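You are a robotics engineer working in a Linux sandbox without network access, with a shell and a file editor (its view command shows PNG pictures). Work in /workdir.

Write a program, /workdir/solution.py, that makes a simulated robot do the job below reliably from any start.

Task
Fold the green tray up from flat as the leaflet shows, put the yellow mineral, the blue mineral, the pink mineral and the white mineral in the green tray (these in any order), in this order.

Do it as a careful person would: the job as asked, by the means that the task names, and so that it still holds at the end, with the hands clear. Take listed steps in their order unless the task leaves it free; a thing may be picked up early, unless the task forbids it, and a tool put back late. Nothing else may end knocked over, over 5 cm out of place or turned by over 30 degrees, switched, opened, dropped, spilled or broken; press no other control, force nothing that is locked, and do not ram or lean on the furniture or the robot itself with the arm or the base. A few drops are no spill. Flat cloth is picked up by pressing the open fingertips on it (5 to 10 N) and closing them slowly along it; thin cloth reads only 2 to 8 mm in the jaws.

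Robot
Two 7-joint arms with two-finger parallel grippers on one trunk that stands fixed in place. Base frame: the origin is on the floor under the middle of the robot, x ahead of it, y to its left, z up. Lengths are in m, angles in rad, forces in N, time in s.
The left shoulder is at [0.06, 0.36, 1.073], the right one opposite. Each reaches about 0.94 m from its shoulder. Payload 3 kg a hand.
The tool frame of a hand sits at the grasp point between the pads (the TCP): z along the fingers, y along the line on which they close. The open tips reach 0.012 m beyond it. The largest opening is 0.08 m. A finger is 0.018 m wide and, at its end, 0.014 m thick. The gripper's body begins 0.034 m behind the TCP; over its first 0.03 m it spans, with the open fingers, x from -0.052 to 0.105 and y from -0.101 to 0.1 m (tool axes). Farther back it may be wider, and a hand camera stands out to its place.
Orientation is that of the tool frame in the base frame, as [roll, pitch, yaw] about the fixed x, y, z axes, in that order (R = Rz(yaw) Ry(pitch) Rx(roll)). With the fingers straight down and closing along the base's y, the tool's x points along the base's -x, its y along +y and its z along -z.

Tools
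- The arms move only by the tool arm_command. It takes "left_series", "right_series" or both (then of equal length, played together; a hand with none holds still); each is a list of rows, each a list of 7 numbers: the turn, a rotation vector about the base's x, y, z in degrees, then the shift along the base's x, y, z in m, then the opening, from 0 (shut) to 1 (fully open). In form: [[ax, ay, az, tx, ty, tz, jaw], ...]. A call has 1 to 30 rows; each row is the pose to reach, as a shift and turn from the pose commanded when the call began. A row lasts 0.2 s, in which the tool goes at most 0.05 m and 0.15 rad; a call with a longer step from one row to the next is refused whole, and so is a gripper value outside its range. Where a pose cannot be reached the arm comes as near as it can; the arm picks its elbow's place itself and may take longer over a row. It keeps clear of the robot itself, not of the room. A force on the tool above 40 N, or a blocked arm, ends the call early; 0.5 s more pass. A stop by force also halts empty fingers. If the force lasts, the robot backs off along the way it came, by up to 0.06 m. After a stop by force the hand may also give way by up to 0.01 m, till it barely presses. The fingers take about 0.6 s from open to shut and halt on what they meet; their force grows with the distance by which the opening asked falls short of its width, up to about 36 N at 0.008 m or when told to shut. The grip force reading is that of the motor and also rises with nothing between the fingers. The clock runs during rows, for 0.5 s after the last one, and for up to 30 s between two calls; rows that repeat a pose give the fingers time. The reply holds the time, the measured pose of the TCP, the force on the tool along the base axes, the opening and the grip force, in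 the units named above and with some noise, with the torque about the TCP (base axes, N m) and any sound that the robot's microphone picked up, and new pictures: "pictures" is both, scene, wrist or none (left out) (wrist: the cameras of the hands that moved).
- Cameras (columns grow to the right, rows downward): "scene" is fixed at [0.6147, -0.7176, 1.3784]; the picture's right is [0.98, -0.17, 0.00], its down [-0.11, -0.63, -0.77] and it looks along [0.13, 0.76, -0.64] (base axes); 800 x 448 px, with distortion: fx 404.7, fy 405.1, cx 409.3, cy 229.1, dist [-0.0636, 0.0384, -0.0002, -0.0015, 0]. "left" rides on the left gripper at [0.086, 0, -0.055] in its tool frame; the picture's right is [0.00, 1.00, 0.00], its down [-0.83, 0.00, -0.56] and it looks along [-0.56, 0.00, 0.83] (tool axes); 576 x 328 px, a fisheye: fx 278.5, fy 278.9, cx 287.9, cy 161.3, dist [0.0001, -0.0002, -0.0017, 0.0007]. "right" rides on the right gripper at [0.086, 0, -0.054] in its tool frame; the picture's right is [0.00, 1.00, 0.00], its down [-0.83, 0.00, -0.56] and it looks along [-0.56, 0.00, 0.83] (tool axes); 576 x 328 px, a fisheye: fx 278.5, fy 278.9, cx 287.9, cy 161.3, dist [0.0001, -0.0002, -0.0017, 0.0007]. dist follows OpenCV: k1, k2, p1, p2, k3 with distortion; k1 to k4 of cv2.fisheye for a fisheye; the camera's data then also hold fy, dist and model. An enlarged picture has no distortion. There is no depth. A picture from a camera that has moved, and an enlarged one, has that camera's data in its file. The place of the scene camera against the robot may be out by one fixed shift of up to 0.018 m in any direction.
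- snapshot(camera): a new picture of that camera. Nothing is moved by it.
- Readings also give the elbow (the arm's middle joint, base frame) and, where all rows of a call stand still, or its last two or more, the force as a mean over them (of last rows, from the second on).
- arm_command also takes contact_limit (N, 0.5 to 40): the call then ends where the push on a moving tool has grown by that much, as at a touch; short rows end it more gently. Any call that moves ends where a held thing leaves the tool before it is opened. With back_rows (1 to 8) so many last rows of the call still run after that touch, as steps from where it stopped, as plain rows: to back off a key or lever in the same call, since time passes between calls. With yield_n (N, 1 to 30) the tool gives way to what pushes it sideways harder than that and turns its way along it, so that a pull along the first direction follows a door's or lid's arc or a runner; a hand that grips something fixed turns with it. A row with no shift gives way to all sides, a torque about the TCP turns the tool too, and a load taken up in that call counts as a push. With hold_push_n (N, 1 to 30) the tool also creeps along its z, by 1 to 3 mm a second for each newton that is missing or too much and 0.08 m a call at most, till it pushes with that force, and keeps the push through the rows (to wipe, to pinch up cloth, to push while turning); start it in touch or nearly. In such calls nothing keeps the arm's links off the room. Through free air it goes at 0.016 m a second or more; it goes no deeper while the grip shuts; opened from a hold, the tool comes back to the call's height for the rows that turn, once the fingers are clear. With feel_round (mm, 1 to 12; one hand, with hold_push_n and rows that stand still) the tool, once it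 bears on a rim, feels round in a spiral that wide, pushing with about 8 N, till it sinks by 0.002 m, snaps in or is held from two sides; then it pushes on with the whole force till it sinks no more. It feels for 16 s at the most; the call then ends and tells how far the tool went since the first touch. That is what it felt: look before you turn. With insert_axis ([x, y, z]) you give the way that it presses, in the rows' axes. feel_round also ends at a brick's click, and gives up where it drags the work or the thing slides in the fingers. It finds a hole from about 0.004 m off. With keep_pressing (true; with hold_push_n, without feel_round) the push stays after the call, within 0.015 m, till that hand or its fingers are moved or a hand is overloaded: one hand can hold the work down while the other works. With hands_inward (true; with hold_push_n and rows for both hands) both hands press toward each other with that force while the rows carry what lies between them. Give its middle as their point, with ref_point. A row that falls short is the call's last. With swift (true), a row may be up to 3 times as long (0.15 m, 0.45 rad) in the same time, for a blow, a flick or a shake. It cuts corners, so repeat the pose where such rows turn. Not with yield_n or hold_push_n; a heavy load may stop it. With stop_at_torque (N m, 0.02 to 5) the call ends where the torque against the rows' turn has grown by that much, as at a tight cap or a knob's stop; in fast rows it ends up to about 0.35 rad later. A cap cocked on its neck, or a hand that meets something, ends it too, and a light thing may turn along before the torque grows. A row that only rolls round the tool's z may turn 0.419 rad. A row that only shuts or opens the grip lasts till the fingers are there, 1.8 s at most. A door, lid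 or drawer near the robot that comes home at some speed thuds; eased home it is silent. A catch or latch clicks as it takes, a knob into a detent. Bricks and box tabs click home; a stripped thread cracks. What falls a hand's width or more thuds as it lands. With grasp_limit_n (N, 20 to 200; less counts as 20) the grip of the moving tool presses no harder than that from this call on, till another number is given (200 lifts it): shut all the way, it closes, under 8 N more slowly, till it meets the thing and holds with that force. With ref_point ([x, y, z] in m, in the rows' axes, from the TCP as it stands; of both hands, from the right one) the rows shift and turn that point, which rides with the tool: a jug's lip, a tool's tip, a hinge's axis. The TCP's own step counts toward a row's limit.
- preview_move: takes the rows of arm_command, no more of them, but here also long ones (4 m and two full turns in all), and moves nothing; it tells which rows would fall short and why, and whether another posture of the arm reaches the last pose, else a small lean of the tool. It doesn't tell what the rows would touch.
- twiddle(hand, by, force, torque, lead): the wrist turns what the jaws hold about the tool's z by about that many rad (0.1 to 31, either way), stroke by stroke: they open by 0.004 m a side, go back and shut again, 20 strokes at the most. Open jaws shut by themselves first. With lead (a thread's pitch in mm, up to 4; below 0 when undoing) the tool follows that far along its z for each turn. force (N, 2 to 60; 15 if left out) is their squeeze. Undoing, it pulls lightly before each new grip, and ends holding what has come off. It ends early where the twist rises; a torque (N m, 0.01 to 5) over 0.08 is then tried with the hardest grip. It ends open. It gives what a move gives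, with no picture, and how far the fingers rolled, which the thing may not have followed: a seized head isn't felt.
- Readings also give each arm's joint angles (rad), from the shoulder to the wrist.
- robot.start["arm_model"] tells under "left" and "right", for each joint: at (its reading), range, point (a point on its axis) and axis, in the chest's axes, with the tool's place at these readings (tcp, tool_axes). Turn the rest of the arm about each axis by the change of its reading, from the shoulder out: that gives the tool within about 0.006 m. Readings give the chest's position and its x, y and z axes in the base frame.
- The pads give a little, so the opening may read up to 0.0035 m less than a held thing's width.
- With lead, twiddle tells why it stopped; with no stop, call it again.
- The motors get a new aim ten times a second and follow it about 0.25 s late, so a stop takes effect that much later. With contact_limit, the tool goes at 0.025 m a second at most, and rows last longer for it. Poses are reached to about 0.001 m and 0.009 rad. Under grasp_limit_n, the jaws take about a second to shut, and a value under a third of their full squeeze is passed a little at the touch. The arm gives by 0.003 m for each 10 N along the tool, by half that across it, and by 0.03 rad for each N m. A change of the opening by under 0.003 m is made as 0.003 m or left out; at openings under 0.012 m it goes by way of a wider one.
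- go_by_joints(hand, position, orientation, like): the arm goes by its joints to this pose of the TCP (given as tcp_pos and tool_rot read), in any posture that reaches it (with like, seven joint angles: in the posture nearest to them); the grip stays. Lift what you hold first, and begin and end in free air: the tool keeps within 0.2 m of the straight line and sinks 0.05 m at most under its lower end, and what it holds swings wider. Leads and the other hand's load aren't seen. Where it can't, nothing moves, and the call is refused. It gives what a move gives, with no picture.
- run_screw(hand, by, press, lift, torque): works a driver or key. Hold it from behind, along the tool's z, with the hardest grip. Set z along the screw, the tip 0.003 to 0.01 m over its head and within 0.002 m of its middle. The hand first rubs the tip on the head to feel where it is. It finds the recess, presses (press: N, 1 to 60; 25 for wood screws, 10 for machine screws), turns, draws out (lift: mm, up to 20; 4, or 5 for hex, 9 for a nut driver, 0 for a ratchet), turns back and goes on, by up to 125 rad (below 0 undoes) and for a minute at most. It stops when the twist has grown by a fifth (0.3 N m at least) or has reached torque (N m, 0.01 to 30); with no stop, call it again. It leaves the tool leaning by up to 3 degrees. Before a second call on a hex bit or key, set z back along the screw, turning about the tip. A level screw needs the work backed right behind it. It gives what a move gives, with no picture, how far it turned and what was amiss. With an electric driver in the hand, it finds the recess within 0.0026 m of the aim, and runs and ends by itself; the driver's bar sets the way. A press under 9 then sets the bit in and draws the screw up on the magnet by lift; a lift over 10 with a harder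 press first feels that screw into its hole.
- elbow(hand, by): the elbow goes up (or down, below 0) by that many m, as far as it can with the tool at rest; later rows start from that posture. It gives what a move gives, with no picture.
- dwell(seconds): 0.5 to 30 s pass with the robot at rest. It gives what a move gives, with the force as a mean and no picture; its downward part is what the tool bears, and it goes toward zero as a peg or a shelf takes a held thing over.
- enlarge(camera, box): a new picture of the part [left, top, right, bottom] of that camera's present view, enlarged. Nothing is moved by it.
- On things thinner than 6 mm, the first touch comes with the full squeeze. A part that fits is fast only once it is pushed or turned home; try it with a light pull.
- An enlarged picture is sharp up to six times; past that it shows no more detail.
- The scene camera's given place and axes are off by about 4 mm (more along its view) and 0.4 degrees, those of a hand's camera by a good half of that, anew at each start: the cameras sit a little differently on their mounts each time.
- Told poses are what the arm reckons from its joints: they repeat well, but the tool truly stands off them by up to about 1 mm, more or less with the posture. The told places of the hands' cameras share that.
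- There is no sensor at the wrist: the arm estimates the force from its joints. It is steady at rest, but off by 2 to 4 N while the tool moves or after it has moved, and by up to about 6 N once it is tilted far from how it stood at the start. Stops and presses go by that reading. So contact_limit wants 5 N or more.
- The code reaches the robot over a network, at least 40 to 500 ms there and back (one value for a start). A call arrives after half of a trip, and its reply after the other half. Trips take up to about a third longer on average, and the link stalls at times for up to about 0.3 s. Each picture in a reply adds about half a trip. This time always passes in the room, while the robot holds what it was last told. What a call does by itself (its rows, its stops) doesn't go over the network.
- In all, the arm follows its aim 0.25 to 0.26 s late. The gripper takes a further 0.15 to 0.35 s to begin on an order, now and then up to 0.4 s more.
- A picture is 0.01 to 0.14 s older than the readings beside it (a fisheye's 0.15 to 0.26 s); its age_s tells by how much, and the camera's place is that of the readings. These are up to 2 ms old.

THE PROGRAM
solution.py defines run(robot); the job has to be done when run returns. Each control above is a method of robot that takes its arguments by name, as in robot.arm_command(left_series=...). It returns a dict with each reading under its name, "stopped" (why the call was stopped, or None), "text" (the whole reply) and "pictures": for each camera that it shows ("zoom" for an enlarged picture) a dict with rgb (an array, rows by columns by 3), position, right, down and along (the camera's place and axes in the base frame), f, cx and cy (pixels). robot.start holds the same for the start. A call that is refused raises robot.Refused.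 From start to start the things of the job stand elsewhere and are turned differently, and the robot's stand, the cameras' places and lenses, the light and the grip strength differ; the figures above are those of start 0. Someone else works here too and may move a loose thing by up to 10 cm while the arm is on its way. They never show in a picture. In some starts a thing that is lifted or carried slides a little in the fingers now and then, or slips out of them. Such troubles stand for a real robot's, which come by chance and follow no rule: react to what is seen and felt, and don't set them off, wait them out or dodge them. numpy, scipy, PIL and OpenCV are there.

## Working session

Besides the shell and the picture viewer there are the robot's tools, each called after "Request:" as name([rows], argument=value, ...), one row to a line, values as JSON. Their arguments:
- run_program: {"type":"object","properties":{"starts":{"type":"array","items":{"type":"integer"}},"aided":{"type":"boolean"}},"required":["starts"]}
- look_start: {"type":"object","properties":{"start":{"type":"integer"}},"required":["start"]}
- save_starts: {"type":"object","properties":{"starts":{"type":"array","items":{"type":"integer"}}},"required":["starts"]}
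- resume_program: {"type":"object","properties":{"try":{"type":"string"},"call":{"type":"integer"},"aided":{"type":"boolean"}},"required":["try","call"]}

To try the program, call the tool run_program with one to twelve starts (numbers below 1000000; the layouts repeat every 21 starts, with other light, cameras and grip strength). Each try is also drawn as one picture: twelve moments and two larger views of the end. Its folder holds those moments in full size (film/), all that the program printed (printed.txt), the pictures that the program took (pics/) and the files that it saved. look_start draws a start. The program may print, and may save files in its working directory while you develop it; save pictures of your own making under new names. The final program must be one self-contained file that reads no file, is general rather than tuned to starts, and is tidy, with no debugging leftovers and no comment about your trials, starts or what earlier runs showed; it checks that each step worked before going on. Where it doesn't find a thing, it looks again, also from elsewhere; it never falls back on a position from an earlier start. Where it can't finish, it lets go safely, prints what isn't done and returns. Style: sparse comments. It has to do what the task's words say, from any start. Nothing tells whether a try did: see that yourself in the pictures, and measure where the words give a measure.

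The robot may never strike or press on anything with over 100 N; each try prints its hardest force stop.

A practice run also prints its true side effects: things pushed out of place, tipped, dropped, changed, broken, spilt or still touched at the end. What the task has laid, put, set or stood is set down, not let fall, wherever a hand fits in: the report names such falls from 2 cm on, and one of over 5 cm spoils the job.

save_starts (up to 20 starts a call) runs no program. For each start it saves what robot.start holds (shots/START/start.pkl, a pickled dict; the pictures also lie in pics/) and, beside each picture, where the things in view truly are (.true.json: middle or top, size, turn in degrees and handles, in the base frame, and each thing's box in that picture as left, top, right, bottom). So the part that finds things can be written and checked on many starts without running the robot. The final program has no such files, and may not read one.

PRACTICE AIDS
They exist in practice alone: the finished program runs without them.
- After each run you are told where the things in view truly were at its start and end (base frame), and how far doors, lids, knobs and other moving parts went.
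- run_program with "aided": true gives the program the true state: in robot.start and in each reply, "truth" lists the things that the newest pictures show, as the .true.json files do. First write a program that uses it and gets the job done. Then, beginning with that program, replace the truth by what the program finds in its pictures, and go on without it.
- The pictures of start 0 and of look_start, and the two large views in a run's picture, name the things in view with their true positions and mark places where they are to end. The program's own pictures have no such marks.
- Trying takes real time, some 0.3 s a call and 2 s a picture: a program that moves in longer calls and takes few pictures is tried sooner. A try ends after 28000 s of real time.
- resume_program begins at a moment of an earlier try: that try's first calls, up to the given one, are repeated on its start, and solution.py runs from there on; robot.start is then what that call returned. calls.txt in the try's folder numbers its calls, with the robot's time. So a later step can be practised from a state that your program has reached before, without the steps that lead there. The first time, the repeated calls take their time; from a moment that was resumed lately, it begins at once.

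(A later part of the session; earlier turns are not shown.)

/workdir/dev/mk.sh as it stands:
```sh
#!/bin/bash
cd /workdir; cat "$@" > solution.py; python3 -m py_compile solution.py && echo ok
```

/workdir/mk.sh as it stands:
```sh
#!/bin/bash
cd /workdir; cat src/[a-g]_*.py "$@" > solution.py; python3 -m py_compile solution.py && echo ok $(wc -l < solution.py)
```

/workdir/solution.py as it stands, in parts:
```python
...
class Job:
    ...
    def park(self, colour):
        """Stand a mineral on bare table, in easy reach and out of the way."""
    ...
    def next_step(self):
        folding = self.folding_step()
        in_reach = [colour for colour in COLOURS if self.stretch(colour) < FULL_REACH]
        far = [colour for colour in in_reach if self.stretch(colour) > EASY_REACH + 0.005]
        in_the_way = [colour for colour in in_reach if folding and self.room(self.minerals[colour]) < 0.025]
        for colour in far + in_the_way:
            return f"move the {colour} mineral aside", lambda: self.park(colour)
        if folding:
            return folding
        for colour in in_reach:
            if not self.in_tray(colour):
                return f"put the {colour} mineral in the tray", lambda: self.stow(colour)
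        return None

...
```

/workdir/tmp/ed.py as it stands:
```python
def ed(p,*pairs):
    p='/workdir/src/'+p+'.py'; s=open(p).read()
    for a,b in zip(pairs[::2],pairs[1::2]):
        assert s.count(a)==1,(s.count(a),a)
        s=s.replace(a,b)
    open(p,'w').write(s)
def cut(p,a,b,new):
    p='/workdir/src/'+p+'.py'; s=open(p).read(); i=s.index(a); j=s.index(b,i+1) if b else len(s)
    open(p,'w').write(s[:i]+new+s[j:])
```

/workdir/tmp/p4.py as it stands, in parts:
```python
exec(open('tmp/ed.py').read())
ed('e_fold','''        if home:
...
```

```bash
cd /workdir && cat src/a_head.py src/b_vision.py
```

```text
"""Fold the roll-end card tray and stand the four minerals in it.

Tray frame: origin under the middle of the floor, u to the back wall, v to the left end, z up.
Lengths are in m and angles in degrees.
"""
from collections import Counter
from contextlib import suppress
from dataclasses import dataclass, replace
from itertools import product

import cv2
import numpy as np
from scipy.spatial.transform import Rotation

SIDES = (1, -1)
HAND = {1: "left", -1: "right"}
FRONT, BACK = -1, 1
COLOURS = ("yellow", "blue", "pink", "white")

# The blank, from hinge to hinge.
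CARD = 0.003
HALF_U, HALF_V, EAR_V = 0.0615, 0.093, 0.0896
WALL, OUTER, RIM, INNER = 0.0485, 0.0485, 0.0068, 0.0468
EAR = np.array([(0.0037, 0), (0.0465, 0), (0.0447, 0.0325), (0.031, 0.057), (0.009, 0.057), (0.004, 0.052)])
SLOT = np.array([(0.019, 0.0845, CARD), (0.046, 0.0845, CARD), (0.046, 0.0885, CARD), (0.019, 0.0885, CARD)])

# A mineral about its middle, and the ways it can lie once tipped (spin about its axis, tilt).
BASE_HALF = 0.019
BASE = np.array(list(product((-BASE_HALF, BASE_HALF), (-BASE_HALF, BASE_HALF), (-0.013, -0.003))))
CRYSTALS = np.array([(radius * np.cos(angle), radius * np.sin(angle), z) for angle in np.radians(range(0, 360, 15))
                     for radius, z in ((0.018, -0.002), (0.018, 0.005), (0.014, 0.015), (0.008, 0.022))])
TIPPED = ((0, 90), (0, 112), (45, 124))

# The gripper.
DOWN = np.diag([-1.0, 1.0, -1.0])
OPENING, TIP, FINGER_HALF, FINGER_THICK = 0.08, 0.012, 0.0089, 0.014
CAMERA_AT, CAMERA_TILT = np.array([0.086, 0, -0.055]), 34


class Setback(Exception):
    """A step did not go as planned; the robot backs off, looks and tries again."""


class LostHold(Setback):
    """What was between the jaws has left them."""


class GiveUp(Exception):
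    """The job cannot be finished."""


# ---------------------------------------------------------------- geometry

def rot(axis, degrees):
    return Rotation.from_euler(axis, degrees, degrees=True).as_matrix()


def heading(degrees):
    return np.array([np.cos(np.radians(degrees)), np.sin(np.radians(degrees))])


def wrap(degrees, period=360):
    return (degrees + period / 2) % period - period / 2


@dataclass(frozen=True)
class Frame:
    """A place on the table and a turn about the vertical."""
    origin: np.ndarray
    yaw: float

    def point(self, local):
        return self.origin + np.asarray(local) @ rot("z", self.yaw).T

    def local(self, point):
        return (np.asarray(point) - self.origin) @ rot("z", self.yaw)


def between(start, end, share):
    return Frame(start.origin + share * (end.origin - start.origin), start.yaw + share * (end.yaw - start.yaw))


def is_near(frame, goal, distance, turn):
    return np.linalg.norm(frame.origin - goal.origin) < distance and abs(frame.yaw - goal.yaw) < turn


# ---------------------------------------------------------------- pictures

class View:
    """A hand camera's picture; mount corrects the camera's told place and axes."""

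    def __init__(self, picture, mount=np.zeros(6)):
        self.picture = picture
        axes = np.array([picture["right"], picture["down"], picture["along"]], float)
        self.eye = np.asarray(picture["position"], float) + mount[:3] @ axes
        self.axes = rot("xyz", mount[3:]) @ axes

    def sample(self, points, image=None):
        """The image at a grid of points, and which of them are in sight."""
        picture = self.picture
        x, y, z = np.moveaxis((points - self.eye) @ self.axes.T, -1, 0)
        radius = np.hypot(x, y) + 1e-9
        angle = np.arctan2(radius, z)
        scale = angle * np.polyval([*picture["dist"][3::-1], 1], angle ** 2) / radius
        column = (picture["cx"] + picture["f"] * x * scale).astype(np.float32)
        row = (picture["cy"] + picture["fy"] * y * scale).astype(np.float32)
        height, width = picture["rgb"].shape[:2]
        fingers = (y * scale > 0.23) & ((abs(x * scale) > 0.28) | (y * scale > 0.5))
        seen = (angle < 1.02) & (column > 1) & (row > 1) & (column < width - 2) & (row < height - 2) & ~fingers
        image = picture["rgb"].astype(np.float32) if image is None else image
        return cv2.remap(image, column, row, cv2.INTER_LINEAR), seen


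class Grid:
    """A level raster; rows run along x and columns along y."""

    def __init__(self, low, high, z, cell):
        self.low, self.z, self.cell = np.asarray(low, float), z, cell
        x, y = np.meshgrid(*(np.arange(a, b, cell) for a, b in zip(low, high)), indexing="ij")
        self.points = np.dstack([x, y, np.full_like(x, z)])

    def cast(self, eye, points):
        """Where points appear on the raster from eye, as column and row."""
        hit = eye + (points - eye) * (self.z - eye[2]) / (points[..., 2:] - eye[2])
        return ((hit[..., :2] - self.low) / self.cell)[..., ::-1]


def blur(image, sigma):
    return cv2.GaussianBlur(image.astype(np.float32), (0, 0), sigma)


def greenness(rgb):
    """The share of each pixel that is green card; its outline lies midway between the colours on either side."""
    r, g, b = np.moveaxis(blur(rgb, 0.8), -1, 0)
    card = cv2.medianBlur((g - np.maximum(r, 0.85 * b) > 0.17 * g + 2).astype(np.uint8), 3)
    window = cv2.getStructuringElement(cv2.MORPH_ELLIPSE, (7, 7))
    low, high = cv2.erode(g - r, window), cv2.dilate(g - r, window)
    share = np.clip(2 * (g - r - low) / (high - low + 1e-3) - 0.5, 0, 1)
    border = cv2.morphologyEx(card, cv2.MORPH_GRADIENT, np.ones((5, 5), np.uint8)) > 0
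    return np.where(border, share, card).astype(np.float32)


def least_squares(residual, start, mean, spread, steps, rounds):
    """Gauss-Newton with finite differences and a normal prior on each unknown."""
    def stacked(x):
        return np.concatenate([residual(x), (x - mean) / spread])

    x, r = start, stacked(start)
    for _ in range(rounds):
        slope = np.array([stacked(x + step) - stacked(x - step) for step in np.diag(steps)]).T / 2
        move = -np.linalg.solve(slope.T @ slope, slope.T @ r) * steps
        trials = [(x + move * gain, stacked(x + move * gain)) for gain in (0.5, 1, 2)]
        best, best_r = min(trials, key=lambda trial: trial[1] @ trial[1])
        if best_r @ best_r > 0.999 * (r @ r):
            break
        x, r = best, best_r
    return x


# ---------------------------------------------------------------- the tray as seen

WALL_AT = {FRONT: 0, BACK: 1}
EAR_AT = {(FRONT, 1): 2, (BACK, 1): 3, (FRONT, -1): 4, (BACK, -1): 5}
END_AT = {1: slice(6, 9), -1: slice(9, 12)}
END_SHAPES = ((0, 0, 0), (15, 5, 1), (35, 8, 1), (55, 12, 5), (52, 30, 10), (52, 51, 59), (90, 90, 90))


@dataclass(frozen=True)
class Tray(Frame):
    """The card's place and the angles of its twelve creases, 0 when flat."""
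    folds: np.ndarray

    def wall(self, side):
        return self.folds[WALL_AT[side]]

    def ear(self, side, end):
        return self.folds[EAR_AT[side, end]]

    def end(self, end):
        return self.folds[END_AT[end]]

    def folded(self, where, angles):
        folds = self.folds.copy()
        folds[where] = angles
        return replace(self, folds=folds)

    def panels(self):
        """Outline, normal and bare upper edge of each panel, in the tray frame."""
        u, v, z = np.eye(3)
        reach_u, reach_v = HALF_U + CARD / 2, HALF_V + CARD / 2
        corners = np.array([(-1, -1, 0), (1, -1, 0), (1, 1, 0), (-1, 1, 0)])
        panels = [(corners * (reach_u, reach_v, 0) + z * CARD / 2, z, None)]
        for side in SIDES:
            c, s = heading(self.wall(side))
            hinge, up, inward = side * HALF_U * u + z * CARD / 2, side * c * u + s * z, c * z - side * s * u
            outline = hinge + np.array([(0, -EAR_V), (WALL, -EAR_V), (WALL, EAR_V), (0, EAR_V)]) @ [up, v]
            panels.append((outline, inward, outline[1:3] if s > 0.5 else None))
            for end in SIDES:
                c, e = heading(self.ear(side, end))
                outline = hinge + end * EAR_V * v + EAR @ [up, end * c * v + e * inward]
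                bare = s > 0.5 and self.end(end)[0] < 80
                panels.append((outline, c * inward - end * e * v, outline[1:4] if bare else None))
        for end in SIDES:
            hinge = end * HALF_V * v + z * CARD / 2
            sizes = ((OUTER, 0.0638, 0.0638), (RIM, 0.0597, 0.0597), (INNER, 0.0597, 0.057))
            for (length, near, far), angle in zip(sizes, np.cumsum(self.end(end))):
                c, s = heading(angle)
                along = end * c * v + s * z
                outline = hinge + np.array([(0, -near), (length, -far), (length, far), (0, near)]) @ [along, u]
                panels.append((outline, c * z - end * s * v, None))
                hinge = hinge + length * along
        return panels

    def draw(self, grid, eye):
        """The share of each cell that looks green from eye."""
        fine = 4
        rows, columns = grid.points.shape[:2]
        canvas = np.zeros((rows * fine, columns * fine), np.uint8)
        turn, local_eye = rot("z", self.yaw).T, self.local(eye)
        faces, strips = [], []
        for outline, normal, edge in self.panels():
            half = normal * CARD / 2
            faces.append(outline + half * np.sign((local_eye - outline[0]) @ normal))
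            if edge is not None:
                strips.append(np.vstack([edge + half, edge[::-1] - half]))
        slots = [SLOT * (side, end, 1) for side, end in EAR_AT]
        for shapes, value in ((faces[:1], 255), (slots, 0), (faces[1:], 255), (strips, 0)):
            for shape in shapes:
                cells = (grid.cast(eye, self.origin + shape @ turn) + 0.5) * fine - 0.5
                cv2.fillPoly(canvas, [np.round(cells * 16).astype(np.int32)], value, shift=4)
        return cv2.resize(canvas, (columns, rows), interpolation=cv2.INTER_AREA).astype(np.float32) / 255


def around(tray, reach=0.25, cell=0.002):
    return Grid(tray.origin[:2] - reach, tray.origin[:2] + reach, tray.origin[2] + CARD, cell)


def steepness(view, grid):
    rays = grid.points - view.eye
    return (rays[..., 2] ** 2 / np.sum(rays ** 2, axis=2)).astype(np.float32)


def green_map(view, green, grid):
    """The eye, the green on the grid, and a weight that favours steep lines of sight."""
    cells, seen = view.sample(grid.points, green)
    return view.eye, cells, seen * steepness(view, grid)


def green_maps(views, grid, minerals=()):
    maps = [green_map(view, greenness(view.picture["rgb"]), grid) for view in views]
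    for (eye, _, seen), place in product(maps, minerals):
        for z in (0.005, 0.025):
            middle = np.round(grid.cast(eye, place + (0, 0, z))).astype(int)
            cv2.circle(seen, middle.tolist(), round(0.028 / grid.cell), 0, -1)
    return maps


def mismatch(tray, grid, maps, sigma):
    step = max(1, int(sigma))
    return np.concatenate([blur((tray.draw(grid, eye) - green) * seen, sigma)[::step, ::step].ravel() * step
                           for eye, green, seen in maps])


def search_tray(views, tray, turns):
    """The best coarse place for the tray as it is folded, within 0.2 m."""
    near, wide = around(tray, 0.24, 0.005), around(tray, 0.44, 0.005)
    votes = [(eye, ((2 * green - 1) * seen).astype(np.float32)) for eye, green, seen in green_maps(views, wide)]
    found = []
    for turn in turns:
        trial = replace(tray, yaw=tray.yaw + turn)
        score = sum(cv2.matchTemplate(vote, trial.draw(near, eye), cv2.TM_CCORR) for eye, vote in votes)
        shift = wide.low + np.array(np.unravel_index(score.argmax(), score.shape)) * wide.cell - near.low
        found.append((score.max(), replace(trial, origin=trial.origin + [*shift, 0])))
    return max(found, key=lambda pair: pair[0])[1]


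def choose_folds(tray, grid, maps):
    """Try each crease at the angles at which card comes to rest."""
    options = [(at, (0, 24, 45, 65, 84)) for at in WALL_AT.values()]
    options += [(at, END_SHAPES) for at in END_AT.values()]
    options += [(EAR_AT[side, end], (-7, 25, 50, 72, 92, 110)) for side, end in EAR_AT if tray.wall(side) > 45]
    for where, angles in options:
        trials = [tray] + [tray.folded(where, angle) for angle in angles]
        costs = [np.sum(mismatch(trial, grid, maps, 1) ** 2) for trial in trials]
        costs[0] -= 3
        tray = trials[int(np.argmin(costs))]
    return tray


def refine_tray(tray, grid, maps, sigma):
    loose = np.flatnonzero(tray.folds)

    def unpack(x):
        return replace(tray.folded(loose, x[3:]), origin=np.array([x[0], x[1], tray.origin[2]]), yaw=x[2])

    start = np.array([*tray.origin[:2], tray.yaw, *tray.folds[loose]])
    spread = np.array([1, 1, 100] + [6] * len(loose))
    steps = np.array([0.0005, 0.0005, 0.2] + [1] * len(loose)) * sigma
    return unpack(least_squares(lambda x: mismatch(unpack(x), grid, maps, sigma), start, start, spread, steps, 6))


def fit_tray(views, expected, minerals=(), turns=range(-40, 41, 8)):
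    """The tray's place and folds, or None where the pictures do not bear the model out."""
    tray = search_tray(views, expected, turns)
    grid = around(tray)
    maps = green_maps(views, grid, minerals)
    for sigma in (3, 1):
        tray = refine_tray(choose_folds(tray, grid, maps), grid, maps, sigma)
    drawn = [(tray.draw(grid, eye) * seen, green) for eye, green, seen in maps]
    area = sum(shape.sum() for shape, _ in drawn)
    agreed = sum((shape * green).sum() for shape, green in drawn)
    return tray if area * grid.cell ** 2 > 0.01 and agreed > 0.7 * area else None


def calibrate(pictures, blank):
    """Each hand camera's offset on its mount, from pictures of the flat blank taken from several sides."""
    grid = around(blank)
    greens = {side: [greenness(picture["rgb"]) for picture in pictures[side]] for side in SIDES}

    def residual(x):
        trial = replace(blank, origin=np.array([x[0], x[1], blank.origin[2]]), yaw=x[2])
        maps = [green_map(View(picture, mount), green, grid) for side, mount in zip(SIDES, x[3:].reshape(2, 6))
                for picture, green in zip(pictures[side], greens[side])]
        return mismatch(trial, grid, maps, 1)

    start = np.array([*blank.origin[:2], blank.yaw] + [0] * 12)
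    spread = np.array([1, 1, 100] + ([0.002, 0.002, 0.004] + [0.15] * 3) * 2)
    steps = np.array([0.0005, 0.0005, 0.2] + ([0.0005] * 3 + [0.1] * 3) * 2)
    return dict(zip(SIDES, least_squares(residual, start, start, spread, steps, 3)[3:].reshape(2, 6)))
```

```bash
cd /workdir && cat src/c_find.py src/d_arms.py
```

```text
# ---------------------------------------------------------------- the table and the minerals as seen

@dataclass(frozen=True)
class Table:
    top: float
    front: float
    right: float
    left: float

    def holds(self, points, margin):
        x, y = points[..., 0], points[..., 1]
        return (x > self.front + margin) & (y > self.right + margin) & (y < self.left - margin)


def ramp(value, zero, one):
    return np.clip((value - zero) / (one - zero), 0, 1)


def ring_mean(image, grid, inner, outer):
    reach = int(outer / grid.cell) + 1
    radius = np.hypot(*np.mgrid[-reach:reach + 1, -reach:reach + 1]) * grid.cell
    kernel = ((radius >= inner) & (radius <= outer)).astype(np.float32)
    return cv2.filter2D(image.astype(np.float32), -1, kernel / kernel.sum())


def find_blank(views):
    """The flat blank, at the height at which two views agree on its green."""
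    greens = [greenness(view.picture["rgb"]) for view in views]

    def shared(z):
        grid = Grid((0.35, -0.5), (1.0, 0.5), z, 0.005)
        (_, a, seen_a), (_, b, seen_b) = (green_map(view, green, grid) for view, green in zip(views, greens))
        both = (seen_a > 0) & (seen_b > 0)
        return np.sum(a * b * both) / (np.sum(np.maximum(a, b) * both) + 100), grid, a * b * both

    _, grid, green = max((shared(z) for z in np.arange(0.6, 0.9, 0.003)), key=lambda found: found[0])
    middle = grid.points[np.unravel_index(blur(green, 12).argmax(), green.shape)] - (0, 0, CARD)
    return fit_tray(views, Tray(middle, 0, np.zeros(12)), turns=range(-88, 90, 8))


def find_edge(view, start, outward, half, contrast):
    """Where the table top ends: at the first strong line off the card on the way out from start."""
    way = start + np.arange(0.1, 0.6, 0.002)[:, None] * outward
    rgb, seen = view.sample(way[:, None] + np.arange(-half, half, 0.002)[:, None] * np.cross(outward, (0, 0, 1)))
    tone, bare = np.log(rgb + 12), seen & (blur(greenness(rgb), 2) < 0.1)
    both = bare[4:] & bare[:-4]
    change = np.ma.median(np.ma.masked_array(tone[4:] - tone[:-4], np.dstack([~both] * 3)), axis=1)
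    strength = abs(change.filled(0)).max(axis=1) * (both.mean(axis=1) > 0.4)
    first = np.argmax(strength > contrast)
    if strength[first] <= contrast:
        raise Setback("an edge of the table is not to be seen")
    return way[2 + first + strength[first:first + 5].argmax()]


def find_table(views, middle):
    x, y, _ = np.eye(3)
    front = np.mean([find_edge(views[side], middle, -x, 0.3, 0.14)[0] for side in SIDES])
    left, right = (find_edge(views[side], middle, side * y, 0.12, 0.3)[1] for side in SIDES)
    return Table(middle[2], front, right, left)


def crystal_colours(rgb):
    """For each mineral, how far each pixel has its colour."""
    r, g, b = np.moveaxis(blur(np.log(rgb + 4), 1), -1, 0)
    return {"yellow": ramp(g - b - 1.3 * abs(r - g), 0.25, 0.55) * ramp(r - g, -0.15, 0),
            "blue": ramp(b - g, 0.12, 0.35) * ramp(r - g, 0.35, 0.2),
            "pink": ramp(r - g - 1.5 * np.maximum(g - b, 0), 0.3, 0.55),
            "white": ramp(np.hypot(r - g - 0.07, g - b - 0.07), 0.26, 0.14) * ramp(g, 2.9, 3.5)}


def edges(tone, floor):
    """Each cell's edge strength, and the cosine and sine of twice the edge's direction."""
    across, down = cv2.Sobel(tone, -1, 1, 0) / 8, cv2.Sobel(tone, -1, 0, 1) / 8
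    parts = np.dstack([across ** 2 + down ** 2, across ** 2 - down ** 2, 2 * across * down])
    return parts / (parts[..., :1] + floor ** 2)


def facets(rgb, grid):
    """How far edges of all directions meet round each cell, as they do in crystals but not in glare."""
    field, found = edges(blur(np.log(rgb[..., 1] + 12), 0.6), 0.1), 1
    for ring in ((0, 0.014), (0.014, 0.028)):
        strength, cos, sin = np.moveaxis(ring_mean(field, grid, *ring), -1, 0)
        found = found * np.maximum(strength - np.hypot(cos, sin), 0)
    return np.sqrt(found)


def crystal_scores(rgb, grid, radius):
    """For each mineral, how well a patch of that radius round each cell passes for its crystals."""
    return {colour: 1.7 * ring_mean(match, grid, 0, 0.78 * radius) ** 2 * facets(rgb, grid) if colour == "white"
            else ring_mean(match, grid, 0, radius) - ring_mean(match, grid, 0.03, 0.045)
            for colour, match in crystal_colours(rgb).items()}


def find_minerals(views, table, glimpse=False):
    """The rough place of each mineral in sight. A tipped one may give only a glimpse of its crystals, in one view."""
    grid = Grid((table.front, table.right), (table.front + 0.5, table.left), table.top + 0.02, 0.002)
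    scores, weights = [], []
    for view in views:
        rgb, seen = view.sample(grid.points)
        scores.append(crystal_scores(rgb, grid, 0.008 if glimpse else 0.018))
        weights.append((ring_mean(seen, grid, 0, 0.022) > 0.95) * steepness(view, grid) ** 2)
    found, free, weights = {}, table.holds(grid.points, 0.015), np.array(weights)
    for colour in COLOURS:
        layers = np.array([score[colour] for score in scores])
        if glimpse:
            score = blur(np.max(layers * (weights > 0.25), axis=0), 1) * free
        else:
            score = blur(np.sum(layers * weights, axis=0) / (weights.sum(axis=0) + 0.01), 2) * free
        best = np.unravel_index(score.argmax(), score.shape)
        if score[best] > (0.6 if glimpse else 0.45):
            found[colour] = np.array([*grid.points[best][:2], table.top])
            free &= np.linalg.norm(grid.points - grid.points[best], axis=2) > 0.03
    return found


def fit_base(view, colour, place):
    """The place and turn of a mineral's black base, upright or tipped, from a close look; None if it is not there."""
    wide, near = (Grid(place[:2] - reach, place[:2] + reach, place[2] + 0.01, 0.0007) for reach in (0.07, 0.05))
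    rgb, seen = view.sample(wide.points)
    match = crystal_colours(rgb)[colour]
    lines = edges(blur(np.log(rgb[..., 0] + 8), 0.7), 0.04)[..., 1:] * seen[..., None]

    def outline(points):
        canvas = np.zeros(near.points.shape[:2], np.float32)
        hull = cv2.convexHull(np.round(near.cast(view.eye, points) * 16).astype(np.int32))
        return cv2.fillConvexPoly(canvas, hull, 1, shift=4)

    def trial(spin, tilt, yaw):
        turn = rot("zyz", (spin, tilt, yaw))
        middle = place - (0, 0, (BASE @ turn[2]).min())
        corners, dome = middle + BASE @ turn.T, outline(middle + CRYSTALS @ turn.T)
        facing = int((view.eye - middle) @ turn[:, 2] > 0)
        model = edges(blur(outline(corners) + outline(corners[facing::2]), 0.8), 0.15)[..., 1:]
        if facing:
            model *= blur(dome, 1.5)[..., None] < 0.2
        else:
            dome *= 1 - outline(corners)
        score = (cv2.matchTemplate(lines, model, cv2.TM_CCORR) / 200
                 + cv2.matchTemplate(match, blur(dome, 2) - blur(dome, 6), cv2.TM_CCORR) / 300)
        shift = wide.low + np.array(np.unravel_index(score.argmax(), score.shape)) * wide.cell - near.low
        return score.max() + 0.25 * (tilt == 0), Frame(place + [*shift, 0], yaw)

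    found = [trial(0, 0, yaw) for yaw in range(-45, 45, 3)]
    found += [trial(spin, tilt, yaw) for spin, tilt in TIPPED for yaw in range(0, 360, 10)]
    score, base = max(found, key=lambda pair: pair[0])
    return base if score > 1.1 else None


# ---------------------------------------------------------------- the arms

# Joint angles while the hands look down on the table.
ELBOW_OUT = {1: [-0.95, 0.66, 1.5, 1.89, -0.58, 1.39, 0.75], -1: [-1.09, 0.39, 1.43, 1.97, -0.34, 1.29, 0.48]}


@dataclass(frozen=True)
class Pose:
    """Where a TCP is, the tool's axes, and the gap between the jaws."""
    place: np.ndarray
    axes: np.ndarray
    gap: float

    def shifted(self, shift):
        return replace(self, place=self.place + shift)

    def raised(self, height):
        return self.shifted((0, 0, height))

    def backed(self, distance):
        return self.shifted(-distance * self.axes[:, 2])

    def opened(self, gap):
        return replace(self, gap=gap)

    def turn_to(self, other):
        return Rotation.from_matrix(other.axes @ self.axes.T).as_rotvec()

    def toward(self, other, share):
        return Pose(self.place + share * (other.place - self.place),
                    Rotation.from_rotvec(share * self.turn_to(other)).as_matrix() @ self.axes,
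                    self.gap + share * (other.gap - self.gap))

    def row_to(self, other):
        row = [*np.degrees(self.turn_to(other)), *(other.place - self.place), np.clip(other.gap / OPENING, 0, 1)]
        return [float(number) for number in row]


def leaning(azimuth, lean=0):
    """Tool axes with the fingers down and tilted toward an azimuth, the camera trailing."""
    return rot("z", azimuth) @ rot("y", -lean) @ DOWN


def hand_at(frame, point, axes, gap, part=(0, 0, TIP)):
    """The pose that brings a part of the hand to a point of the frame."""
    axes = rot("z", frame.yaw) @ axes
    return Pose(frame.point(point) - axes @ part, axes, gap)


def camera_at(eye, azimuth, pitch):
    axes = leaning(azimuth, 90 - CAMERA_TILT - pitch)
    return Pose(np.asarray(eye) - axes @ CAMERA_AT, axes, OPENING)


def camera_on(point, azimuth, distance):
    return camera_at(point + distance * np.array([*heading(azimuth) * -heading(64)[0], heading(64)[1]]), azimuth, 64)


class Arms:
    """Moves both hands through poses, and remembers what each was last told."""

    def __init__(self, robot):
        self.robot, self.reading, self.clicks = robot, robot.start, 0
        self.aim = {side: self.pose(side) for side in SIDES}
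        self.shoulder = {side: np.add(robot.start["arm_model"][HAND[side]]["point"][0], robot.start["chest position"])
                         for side in SIDES}

    def pose(self, side):
        axes = Rotation.from_euler("xyz", self.reading[f"{HAND[side]}_tool_rot"]).as_matrix()
        return Pose(np.array(self.reading[f"{HAND[side]}_tcp_pos"]), axes, self.gap(side))

    def gap(self, side):
        return self.reading[f"{HAND[side]}_finger_gap"]

    def push(self, side):
        """How hard the hand presses downward."""
        return self.reading[f"{HAND[side]}_wrist_force"][2]

    def stretch(self, side, points):
        """The level distance from the shoulder."""
        return np.linalg.norm((points - self.shoulder[side])[..., :2], axis=-1)

    def wait(self, seconds):
        self.reading = self.robot.dwell(seconds=seconds)
        self.clicks += self.heard_clicks()

    def heard_clicks(self):
        return sum(line.count("click") for line in self.reading["text"].splitlines() if line.startswith("heard"))

    def rows(self, routes, step, turn):
        """The routes cut into rows, as many for one hand as for the other."""
        last = {side: self.aim[side] for side in routes}
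        for poses in zip(*routes.values()):
            goal = dict(zip(routes, poses))
            count = max(max(np.linalg.norm(goal[side].place - last[side].place) / step,
                            np.linalg.norm(last[side].turn_to(goal[side])) / turn) for side in routes)
            count = max(1, int(np.ceil(count - 1e-6)))
            for row in range(1, count + 1):
                yield {side: last[side].toward(goal[side], row / count) for side in routes}
            last = goal

    def move(self, routes, step=0.04, turn=0.14, pictures="none", **options):
        """Follow a list of poses with each hand given; True if a contact_limit ended the move."""
        rows = list(self.rows(routes, step, turn))
        while rows:
            part, rows = rows[:30], rows[30:]
            series = {f"{HAND[side]}_series": [self.aim[side].row_to(row[side]) for row in part] for side in routes}
            self.reading = self.robot.arm_command(**series, pictures="none" if rows else pictures, **options)
            self.clicks += self.heard_clicks()
            self.aim.update(part[-1])
            stopped = self.reading["stopped"]
            if stopped or "out of reach" in self.reading["text"]:
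                self.settle(routes)
                if not stopped:
                    raise Setback("a pose was out of reach")
                if "left the tool" in stopped:
                    raise LostHold("what the hand held got away")
                if "contact_limit" not in options:
                    raise Setback("a hand met something")
                return True
        return False

    def travel(self, routes, **options):
        """A move that ends at rest in free air, where the readings put the aims right."""
        self.move({side: poses + poses[-1:] for side, poses in routes.items()}, **options)
        self.settle(routes)

    def reach(self, side, pose):
        """The last stretch to a pose near the work, given up at a touch."""
        if self.move({side: [pose]}, step=0.005, contact_limit=8):
            raise Setback("a finger came down on something")

    def settle(self, sides):
        for side in sides:
            self.aim[side] = self.pose(side).opened(self.aim[side].gap)

    def step_aside(self, side):
        self.travel({side: [self.aim[side].shifted((0, 0.14 * side, 0))]})

    def spread_elbows(self):
        """With the elbows out, the forearms leave each other room."""
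        for side in SIDES:
            hand = HAND[side]
            if abs(np.subtract(self.reading[f"{hand}_joint angles"], ELBOW_OUT[side])).max() > 0.25:
                with suppress(self.robot.Refused):
                    self.reading = self.robot.go_by_joints(hand=hand, position=self.reading[f"{hand}_tcp_pos"],
                                                           orientation=self.reading[f"{hand}_tool_rot"],
                                                           like=ELBOW_OUT[side])
                self.settle([side])

    def grip(self, side, gap):
        """Set the jaws where the hand stands; the gap that they reach."""
        self.move({side: [self.aim[side].opened(gap)] * 3})
        return self.gap(side)

    def picture(self, side):
        return self.reading["pictures"][HAND[side]]
```

```bash
cd /workdir && cat src/e_fold.py src/f_minerals.py
```

```text
# ---------------------------------------------------------------- folding
# Card springs back, so each crease is bent far past square and held there.

TOE = (-FINGER_HALF, 0, TIP)
HOVER = 0.13
LIFT_V = -0.055
TABS = 2


def standing(tray, u, v, azimuth, lean, gap):
    """Open fingertips stood on the flat card."""
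    return hand_at(tray, (u, v, CARD), leaning(azimuth, lean), gap, (FINGER_HALF * (lean > 0), 0, TIP))


def hold_down(arms, side, pose, depth):
    arms.travel({side: [pose.raised(0.06)]})
    arms.reach(side, pose.raised(0.008))
    arms.move({side: [pose.raised(-depth)]}, step=0.004)
    if arms.push(side) < 4 or arms.pose(side).place[2] > pose.place[2] + 0.008:
        raise Setback("the hand does not hold the card flat")


def under_flap(angle, lean, length, reach):
    """Where the toe goes for the finger to bear on a flap's free edge: outward from the hinge, and up."""
    edge = length * heading(angle) + CARD / 2 * ((0, 1) - heading(angle + 90))
    return edge - reach * heading(max(angle, 90 - lean))


def lifting(tray, side, angle, lean, hinge=HALF_U, length=WALL, extra=0):
    """A shut hand that holds a long wall at an angle; extra makes up for the give of card and arm."""
    reach = np.interp(angle, (0, 50, 120), (0.026 if side == FRONT else 0.011, 0.011, 0.009))
    out, z = under_flap(angle, lean, length, reach)
    cos, sin = heading(angle)
    point = (side * (hinge + out - extra * sin), LIFT_V, z + extra * min(cos, 0))
    return hand_at(tray, point, leaning(90 + 90 * side, lean), 0.008, TOE)


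def outward(tray, side, distance):
    return np.array([*heading(tray.yaw), 0]) * side * distance


def drag(arms, tray, goal):
    """Slide the blank under the fingertips. Only on a small panel have they the leverage to turn it, and it lags."""
    after = between(tray, goal, min(1, 50 / (abs(goal.yaw - tray.yaw) + 1)))
    way = [between(tray, after, share) for share in np.linspace(0, 1, 8)]
    poses = [standing(place, 0, HALF_V + OUTER / 2, -90 + 0.4 * (place.yaw - way[4].yaw), 0, OPENING) for place in way]
    arms.step_aside(-1)
    arms.travel({1: [poses[0].raised(HOVER)]})
    hold_down(arms, 1, poses[0], 0.005)
    arms.move({1: [pose.raised(-0.005) for pose in (*poses, poses[-1])] + [poses[-1].raised(0.02)]},
              step=0.008, turn=0.06)
    return replace(tray, origin=after.origin, yaw=after.yaw)


def crease_back_wall(arms, tray):
    """Pin the back wall and tip the rest of the blank up by the front wall, which overhangs the table."""
    def tipped(angle):
        return lifting(tray, FRONT, angle, np.interp(angle, (10, 45), (25, 42)), -HALF_U, 2 * HALF_U + WALL)

    pin, clear = standing(tray, 0.089, LIFT_V, 180, 8, 0.056), tipped(0).shifted(outward(tray, FRONT, 0.03))
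    arms.travel({-1: [pin.raised(HOVER)], 1: [clear.raised(HOVER)]})
    hold_down(arms, -1, pin, 0.008)
    arms.travel({1: [clear.raised(0.05)]})
    arms.reach(1, clear)
    arms.move({1: [tipped(angle) for angle in (*range(0, 56, 5), 58, 58)]}, step=0.012)
    arms.wait(8)
    arms.move({1: [tipped(angle) for angle in range(55, -1, -5)] + [clear]}, step=0.02)
    arms.move({-1: [pin.raised(0.017), pin.raised(0.05).shifted(outward(tray, FRONT, 0.03))]}, step=0.01)
    return tray.folded(WALL_AT[BACK], 28)


def raise_wall(arms, tray, side):
    """One hand holds the floor while the other, from under a long wall, folds it over."""
    def at(angle):
        lean = 25 if side == FRONT else np.interp(angle, (30, 90), (3, 25))
        return lifting(tray, side, angle, lean, extra=np.interp(angle, (30, 60, 136), (0, 0.003, 0.009)))

    def holding(u):
        return standing(tray, -side * u, -0.005, 90 - 90 * side, 8 if side == FRONT else 5, 0.056)

    worker, holder = -side, side
    first = int(max(tray.wall(side) - 5, 0 if side == FRONT else 20))
    near, far = holding(0.005), holding(0.035 if side == FRONT else 0.03)
    clear = at(first).shifted(outward(tray, side, 0.03 if side == FRONT else 0.015))
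    arms.travel({worker: [clear.raised(HOVER)], holder: [near.raised(HOVER)]})
    hold_down(arms, holder, near, 0.008)
    arms.travel({worker: [clear.raised(0.05)]})
    arms.reach(worker, clear)
    # The first bend needs the holder near the crease, the rest needs it out of the way.
    arms.move({worker: [at(angle) for angle in (*range(first, 90, 5), 90, 90, 75, 60, 45, 35)]}, step=0.008)
    arms.move({holder: [near.raised(0.012), far.raised(0.012), far.raised(-0.008)]}, step=0.005)
    arms.move({worker: [at(angle) for angle in (*range(40, 136, 5), 136)]}, step=0.008)
    arms.wait(10)
    arms.move({worker: [lifting(tray, side, angle, 25) for angle in range(130, 59, -10)]}, step=0.01)
    arms.move({hand: [arms.aim[hand].raised(0.06)] for hand in SIDES}, step=0.02)
    return tray.folded([WALL_AT[side], EAR_AT[side, 1], EAR_AT[side, -1]], (84, -7, -7))


def pinching(tray, v, azimuth, gap):
    """Jaws either side of the upper part of the front wall."""
    cos, sin = heading(tray.wall(FRONT))
    point = (-HALF_U - 0.038 * cos, v, CARD / 2 + 0.038 * sin)
    return hand_at(tray, point, rot("y", tray.wall(FRONT) - 90) @ leaning(azimuth), gap, (0, 0, 0))


def pinch(arms, side, pose):
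    arms.travel({side: [pose.backed(0.07), pose.backed(0.03)]})
    arms.reach(side, pose)
    if not 0.001 < arms.grip(side, 0) < 0.007:
        raise Setback("the jaws missed the wall")


def unpinch(arms, side, pose):
    arms.grip(side, pose.gap)
    arms.move({side: [pose.backed(0.07)]}, step=0.02)


def carry(arms, tray, goal):
    after = replace(tray, origin=goal.origin, yaw=goal.yaw)
    start, end = (pinching(place, 0, -90, 0.032) for place in (tray, after))
    arms.step_aside(-1)
    arms.travel({1: [start.backed(HOVER)]})
    pinch(arms, 1, start)
    arms.move({1: [start.opened(0).raised(0.012), end.opened(0).raised(0.012)]}, step=0.012, turn=0.08)
    arms.move({1: [end.opened(0)]}, step=0.005)
    unpinch(arms, 1, end)
    return after


def fold_ears(arms, tray, end, sides):
    """Swing the ears at one end in, with the other hand holding the floor."""
    def at(side, angle, clearance=0, z=0.026):
        c, s = heading(tray.wall(side))
        up, inward, along = np.array([side * c, 0, s]), np.array([-side * s, 0, c]), np.array([0, end, 0])
        cos, sin = heading(angle)
        ear, outside = cos * along + sin * inward, sin * along - cos * inward
        stand_off = CARD / 2 + 0.013 * abs(outside[0]) + FINGER_HALF * abs(outside[1]) + clearance
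        point = np.array([side * HALF_U, end * EAR_V, 0]) + 0.03 * up + 0.034 * ear + stand_off * outside
        return hand_at(tray, (*point[:2], z), leaning(-90 * end, 12), 0)

    hold = standing(tray, 0, -end * 0.045, 90 * end, 0, 0.068)
    arms.travel({end: [at(sides[0], 0, 0.018, HOVER)], -end: [hold.raised(HOVER).shifted((0, -end * 0.06, 0))]})
    hold_down(arms, -end, hold, 0.009)
    for side in sides:
        arms.travel({end: [at(side, 0, 0.018, 0.075)]})
        arms.reach(end, at(side, 0, 0.018))
        arms.move({end: [at(side, angle) for angle in (*range(0, 150, 10), 150)]}, step=0.008)
        arms.wait(10)
        arms.move({end: [at(side, angle) for angle in range(140, 59, -20)] + [at(side, 60, 0, 0.075)]}, step=0.015)
    arms.move({-end: [hold.raised(0.06)]}, step=0.02)
    return tray.folded([EAR_AT[side, end] for side in sides], 88)


def crease_end(arms, tray, end):
    """Lift the tray, slip a finger under an end flap, and set the tray down so that the flap stays up."""
    def at(angle, rise=0, away=0):
        out, z = under_flap(angle, 20, OUTER + RIM + INNER - np.interp(angle, (0, 30), (0, 0.002)), 0.016)
        return hand_at(tray, (0, end * (HALF_V + out + away), z + rise), leaning(-90 * end, 20), 0, TOE)

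    lift, shares = 0.035, np.linspace(0, 1, 8)[1:]
    grip = pinching(tray, -end * 0.02, 90 * end, 0.032)
    shut = grip.opened(0)
    arms.travel({end: [at(0, HOVER, 0.025)], -end: [grip.backed(0.1)]})
    pinch(arms, -end, grip)
    arms.move({-end: [shut.raised(lift)], end: [at(0, 0.06, 0.025)]}, step=0.015)
    arms.move({end: [at(0, lift, 0.02), at(0, lift)]}, step=0.01)
    arms.move({-end: [shut.raised(lift - (lift + 0.002) * share) for share in shares],
               end: [at(30 * share, lift * (1 - share)) for share in shares]}, step=0.01)
    arms.move({end: [at(angle) for angle in range(35, 76, 5)]}, step=0.01)
    arms.wait(5)
    arms.move({end: [at(angle) for angle in range(65, 14, -10)] + [at(15, 0.01, 0.02), at(15, 0.1, 0.02)]}, step=0.02)
    unpinch(arms, -end, grip)
    return tray.folded(END_AT[end], (35, 8, 1))


def forking(tray, end, v, z, lean, gap):
    """Jaws that close along the tray, with the inner jaw's tip at v and z."""
    return hand_at(tray, (0, end * v, z), rot("x", -end * lean) @ DOWN, gap, (0, -end * gap / 2, TIP))


def rolling_way(tray, end):
    """The back of the inner jaw lifts the flap by its edge, bends it over the ears and comes to lie on top."""
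    def under(angle, away=0):
        out, z = under_flap(angle, 20, OUTER + RIM + INNER, 0.012) + FINGER_THICK * heading(-20)
        return forking(tray, end, HALF_V + out + away, z, 20, 0.04)

    def over(outer, inner, lean):
        point = ((HALF_V, CARD / 2) + 0.048 * heading(outer) + 0.006 * heading((outer + inner) / 2)
                 + 0.031 * heading(inner) + CARD / 2 * heading(inner - 90))
        return forking(tray, end, *(point + 0.012 * heading(-lean) * ramp(inner + lean, 180, 150)), lean, 0.04)

    first = int(min(tray.end(end)[0], 45))
    slopes = ((65, 92, 20), (80, 115, 20), (88, 135, 25), (91, 155, 25), (91, 175, 25), (91, 190, 22))
    return [[under(first, 0.02)], [under(angle) for angle in range(first, 61, 5)], *([over(*at)] for at in slopes)]


def gathering_way(tray, end):
    """Wide jaws take in an end that has been rolled and has sprung open; the outer jaw stands it up."""
    def at(v, z, gap):
        return forking(tray, end, *((v, z) - gap * heading(-27)), 27, gap)

    outer = HALF_V + OUTER * heading(tray.end(end)[0])[0] + 0.01
    stages = ((outer, 0.028, OPENING), (HALF_V, 0.034, OPENING), (HALF_V, 0.034, 0.06), (HALF_V, 0.032, 0.042))
    return [[at(*stage)] for stage in stages]


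def roll_end(arms, tray, end):
    """Roll an end flap over the ears and down inside, with the other hand holding the floor."""
    (start,), *way = (gathering_way if sum(tray.end(end)[1:]) > 85 else rolling_way)(tray, end)
    hold = standing(tray, 0, -end * 0.055, 90 * end, 0, 0.068)
    arms.travel({end: [start.raised(0.07)], -end: [hold.raised(HOVER)]})
    hold_down(arms, -end, hold, 0.006)
    arms.reach(end, start)
    for poses in way:
        with suppress(LostHold):
            arms.move({end: poses}, step=0.008)
        if arms.push(end) > 20:
            raise Setback("the flap does not give")
    arms.move({-end: [hold.raised(0.06), hold.raised(HOVER).shifted((0, -end * 0.095, 0))]}, step=0.02)
    for z, lean, gap in ((0.036, 12, 0.036), (0.026, 3, 0.032)):
        tuck(arms, tray, end, z, gap, lean)
    return latch_end(arms, tray, end)


def tuck(arms, tray, end, z, gap, lean=0):
    """Straddle an end wall with the outer jaw against it; the card shifting in the jaws does no harm."""
    width = max(gap, 0.011)
    pose = forking(tray, end, HALF_V + CARD / 2 - width * heading(lean)[0], z, lean, width).opened(gap)
    with suppress(LostHold):
        arms.move({end: [pose] * 3}, step=0.004)
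    return arms.gap(end)


def latch_end(arms, tray, end):
    """Squeeze the rolled end till its tabs are over their slots, and let the palm press them home as the jaws ease."""
    before = arms.clicks
    for z, gap in ((0.022, 0.025), (0.013, 0.025), (0.012, 0.018)):
        tuck(arms, tray, end, z, gap)
    for _ in range(5):
        thickness = tuck(arms, tray, end, 0.012, 0)
        tuck(arms, tray, end, 0.012, thickness + 0.0035)
        if thickness < 0.0115:
            break
    else:
        raise Setback("the inner wall is stuck")
    for depth in (0.001, 0.001, 0.002, 0.003, 0.004, 0.004):
        home = arms.clicks >= before + TABS
        for z, gap in ((0.005, arms.aim[end].gap), (0.005, 0), (0, 0), (0, 0.0135)):
            tuck(arms, tray, end, z - depth, gap)
        if home:
            break
    # The tabs click a little before they are right down.
    for depth in (0.004, 0.006, 0.008, 0.01):
        tuck(arms, tray, end, -depth, 0.0135)
        if arms.push(end) > 22:
            break
    tuck(arms, tray, end, 0.02, 0.02)
    arms.move({end: [arms.aim[end].opened(0.035)] * 2 + [arms.aim[end].opened(0.035).raised(0.06)]}, step=0.02)
    return tray.folded(END_AT[end], 90)


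def press_end(arms, tray, end):
    """Come down astride an end that is rolled in but has not clicked home."""
    astride = forking(tray, end, HALF_V - 0.026, 0.026, 0, 0.036)
    arms.step_aside(-end)
    arms.travel({end: [astride.raised(0.06)]})
    arms.reach(end, astride)
    return latch_end(arms, tray, end)


# ---------------------------------------------------------------- handling minerals

EASY_REACH, FULL_REACH = 0.785, 0.895
GRIP_HEIGHT, CARRY_HEIGHT = 0.002, 0.065

# Places in the tray: the middle pair, then the ends, where the jaws lie across the tray.
PLACES = ((0.027, 0), (-0.027, 0), (0, 0.05), (0, -0.05))


def gripping(arms, side, place, azimuth):
    """Open jaws either side of a mineral's base; toward a far one the hand leans, and takes its near part."""
    stretch = arms.stretch(side, place)
    lean = np.interp(stretch, (EASY_REACH, 0.82, 0.845, 0.865), (0, 10, 18, 21))
    short = np.interp(stretch, (0.84, 0.865, 0.88), (0, 0.007, 0.022))
    height = GRIP_HEIGHT + FINGER_HALF * heading(lean)[1]
    return hand_at(Frame(place, azimuth), (-short, 0, height), leaning(0, lean), 0.066)


def pick_up(arms, side, grip):
    arms.travel({side: [grip.raised(0.05)]}, step=0.02)
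    arms.reach(side, grip.raised(CARD))
    arms.move({side: [grip]})
    if not 0.028 < arms.grip(side, 0) < 0.056:
        raise Setback("the jaws have not got its base")


def set_down(arms, side, pose, height):
    """Carry the held mineral at a height above pose, and lower it till it stands."""
    here = arms.aim[side]
    arms.move({side: [here.raised(pose.place[2] + height - here.place[2])]}, step=0.012)
    arms.travel({side: [pose.raised(height)]}, step=0.025, turn=0.12)
    if arms.gap(side) < 0.025:
        raise LostHold("it slipped out")
    arms.move({side: [pose.raised(-0.001)]}, step=0.005, contact_limit=7)
    by_crystals = arms.gap(side) < 2 * BASE_HALF - 0.0012
    if arms.pose(side).place[2] > pose.place[2] + (0.026 if by_crystals else 0.012):
        raise Setback("something is in the way")


def release(arms, side):
    arms.grip(side, arms.gap(side) + 0.012)
    arms.move({side: [arms.aim[side].raised(0.07)]}, step=0.015)


def move_mineral(arms, side, base, azimuth, goal, height=CARRY_HEIGHT):
    """Stand a mineral at the goal, or back where it was if that does not work out."""
    grip = gripping(arms, side, base.origin, azimuth)
    pick_up(arms, side, grip)
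    turn = rot("z", goal.yaw - azimuth)
    try:
        set_down(arms, side, Pose(goal.origin + turn @ (grip.place - base.origin), turn @ grip.axes, 0), height)
    except LostHold:
        raise
    except Setback:
        set_down(arms, side, grip.opened(0), height)
        release(arms, side)
        raise
    release(arms, side)
```

```bash
cd /workdir && python3 - <<'E'
exec(open('tmp/ed.py').read())
ed('g_job', '''        for colour in far + in_the_way:
            return f"move the {colour} mineral aside", lambda: self.park(colour)
''', '''        if far or in_the_way:
            colour = (far or in_the_way)[0]
            return f"move the {colour} mineral aside", lambda: self.park(colour)
''')
E
sh mk.sh; awk 'length>120' solution.py; grep -n "open(\|pickle\|truth\|log\.txt" solution.py; python3 -m pyflakes solution.py 2>&1 | head; cp solution.py tmp/clean_v1.py; md5sum solution.py
```

```text
ok 1281
python3.13: No module named pyflakes
8261403cc9edbfada0a252979f3124c3  solution.py
```

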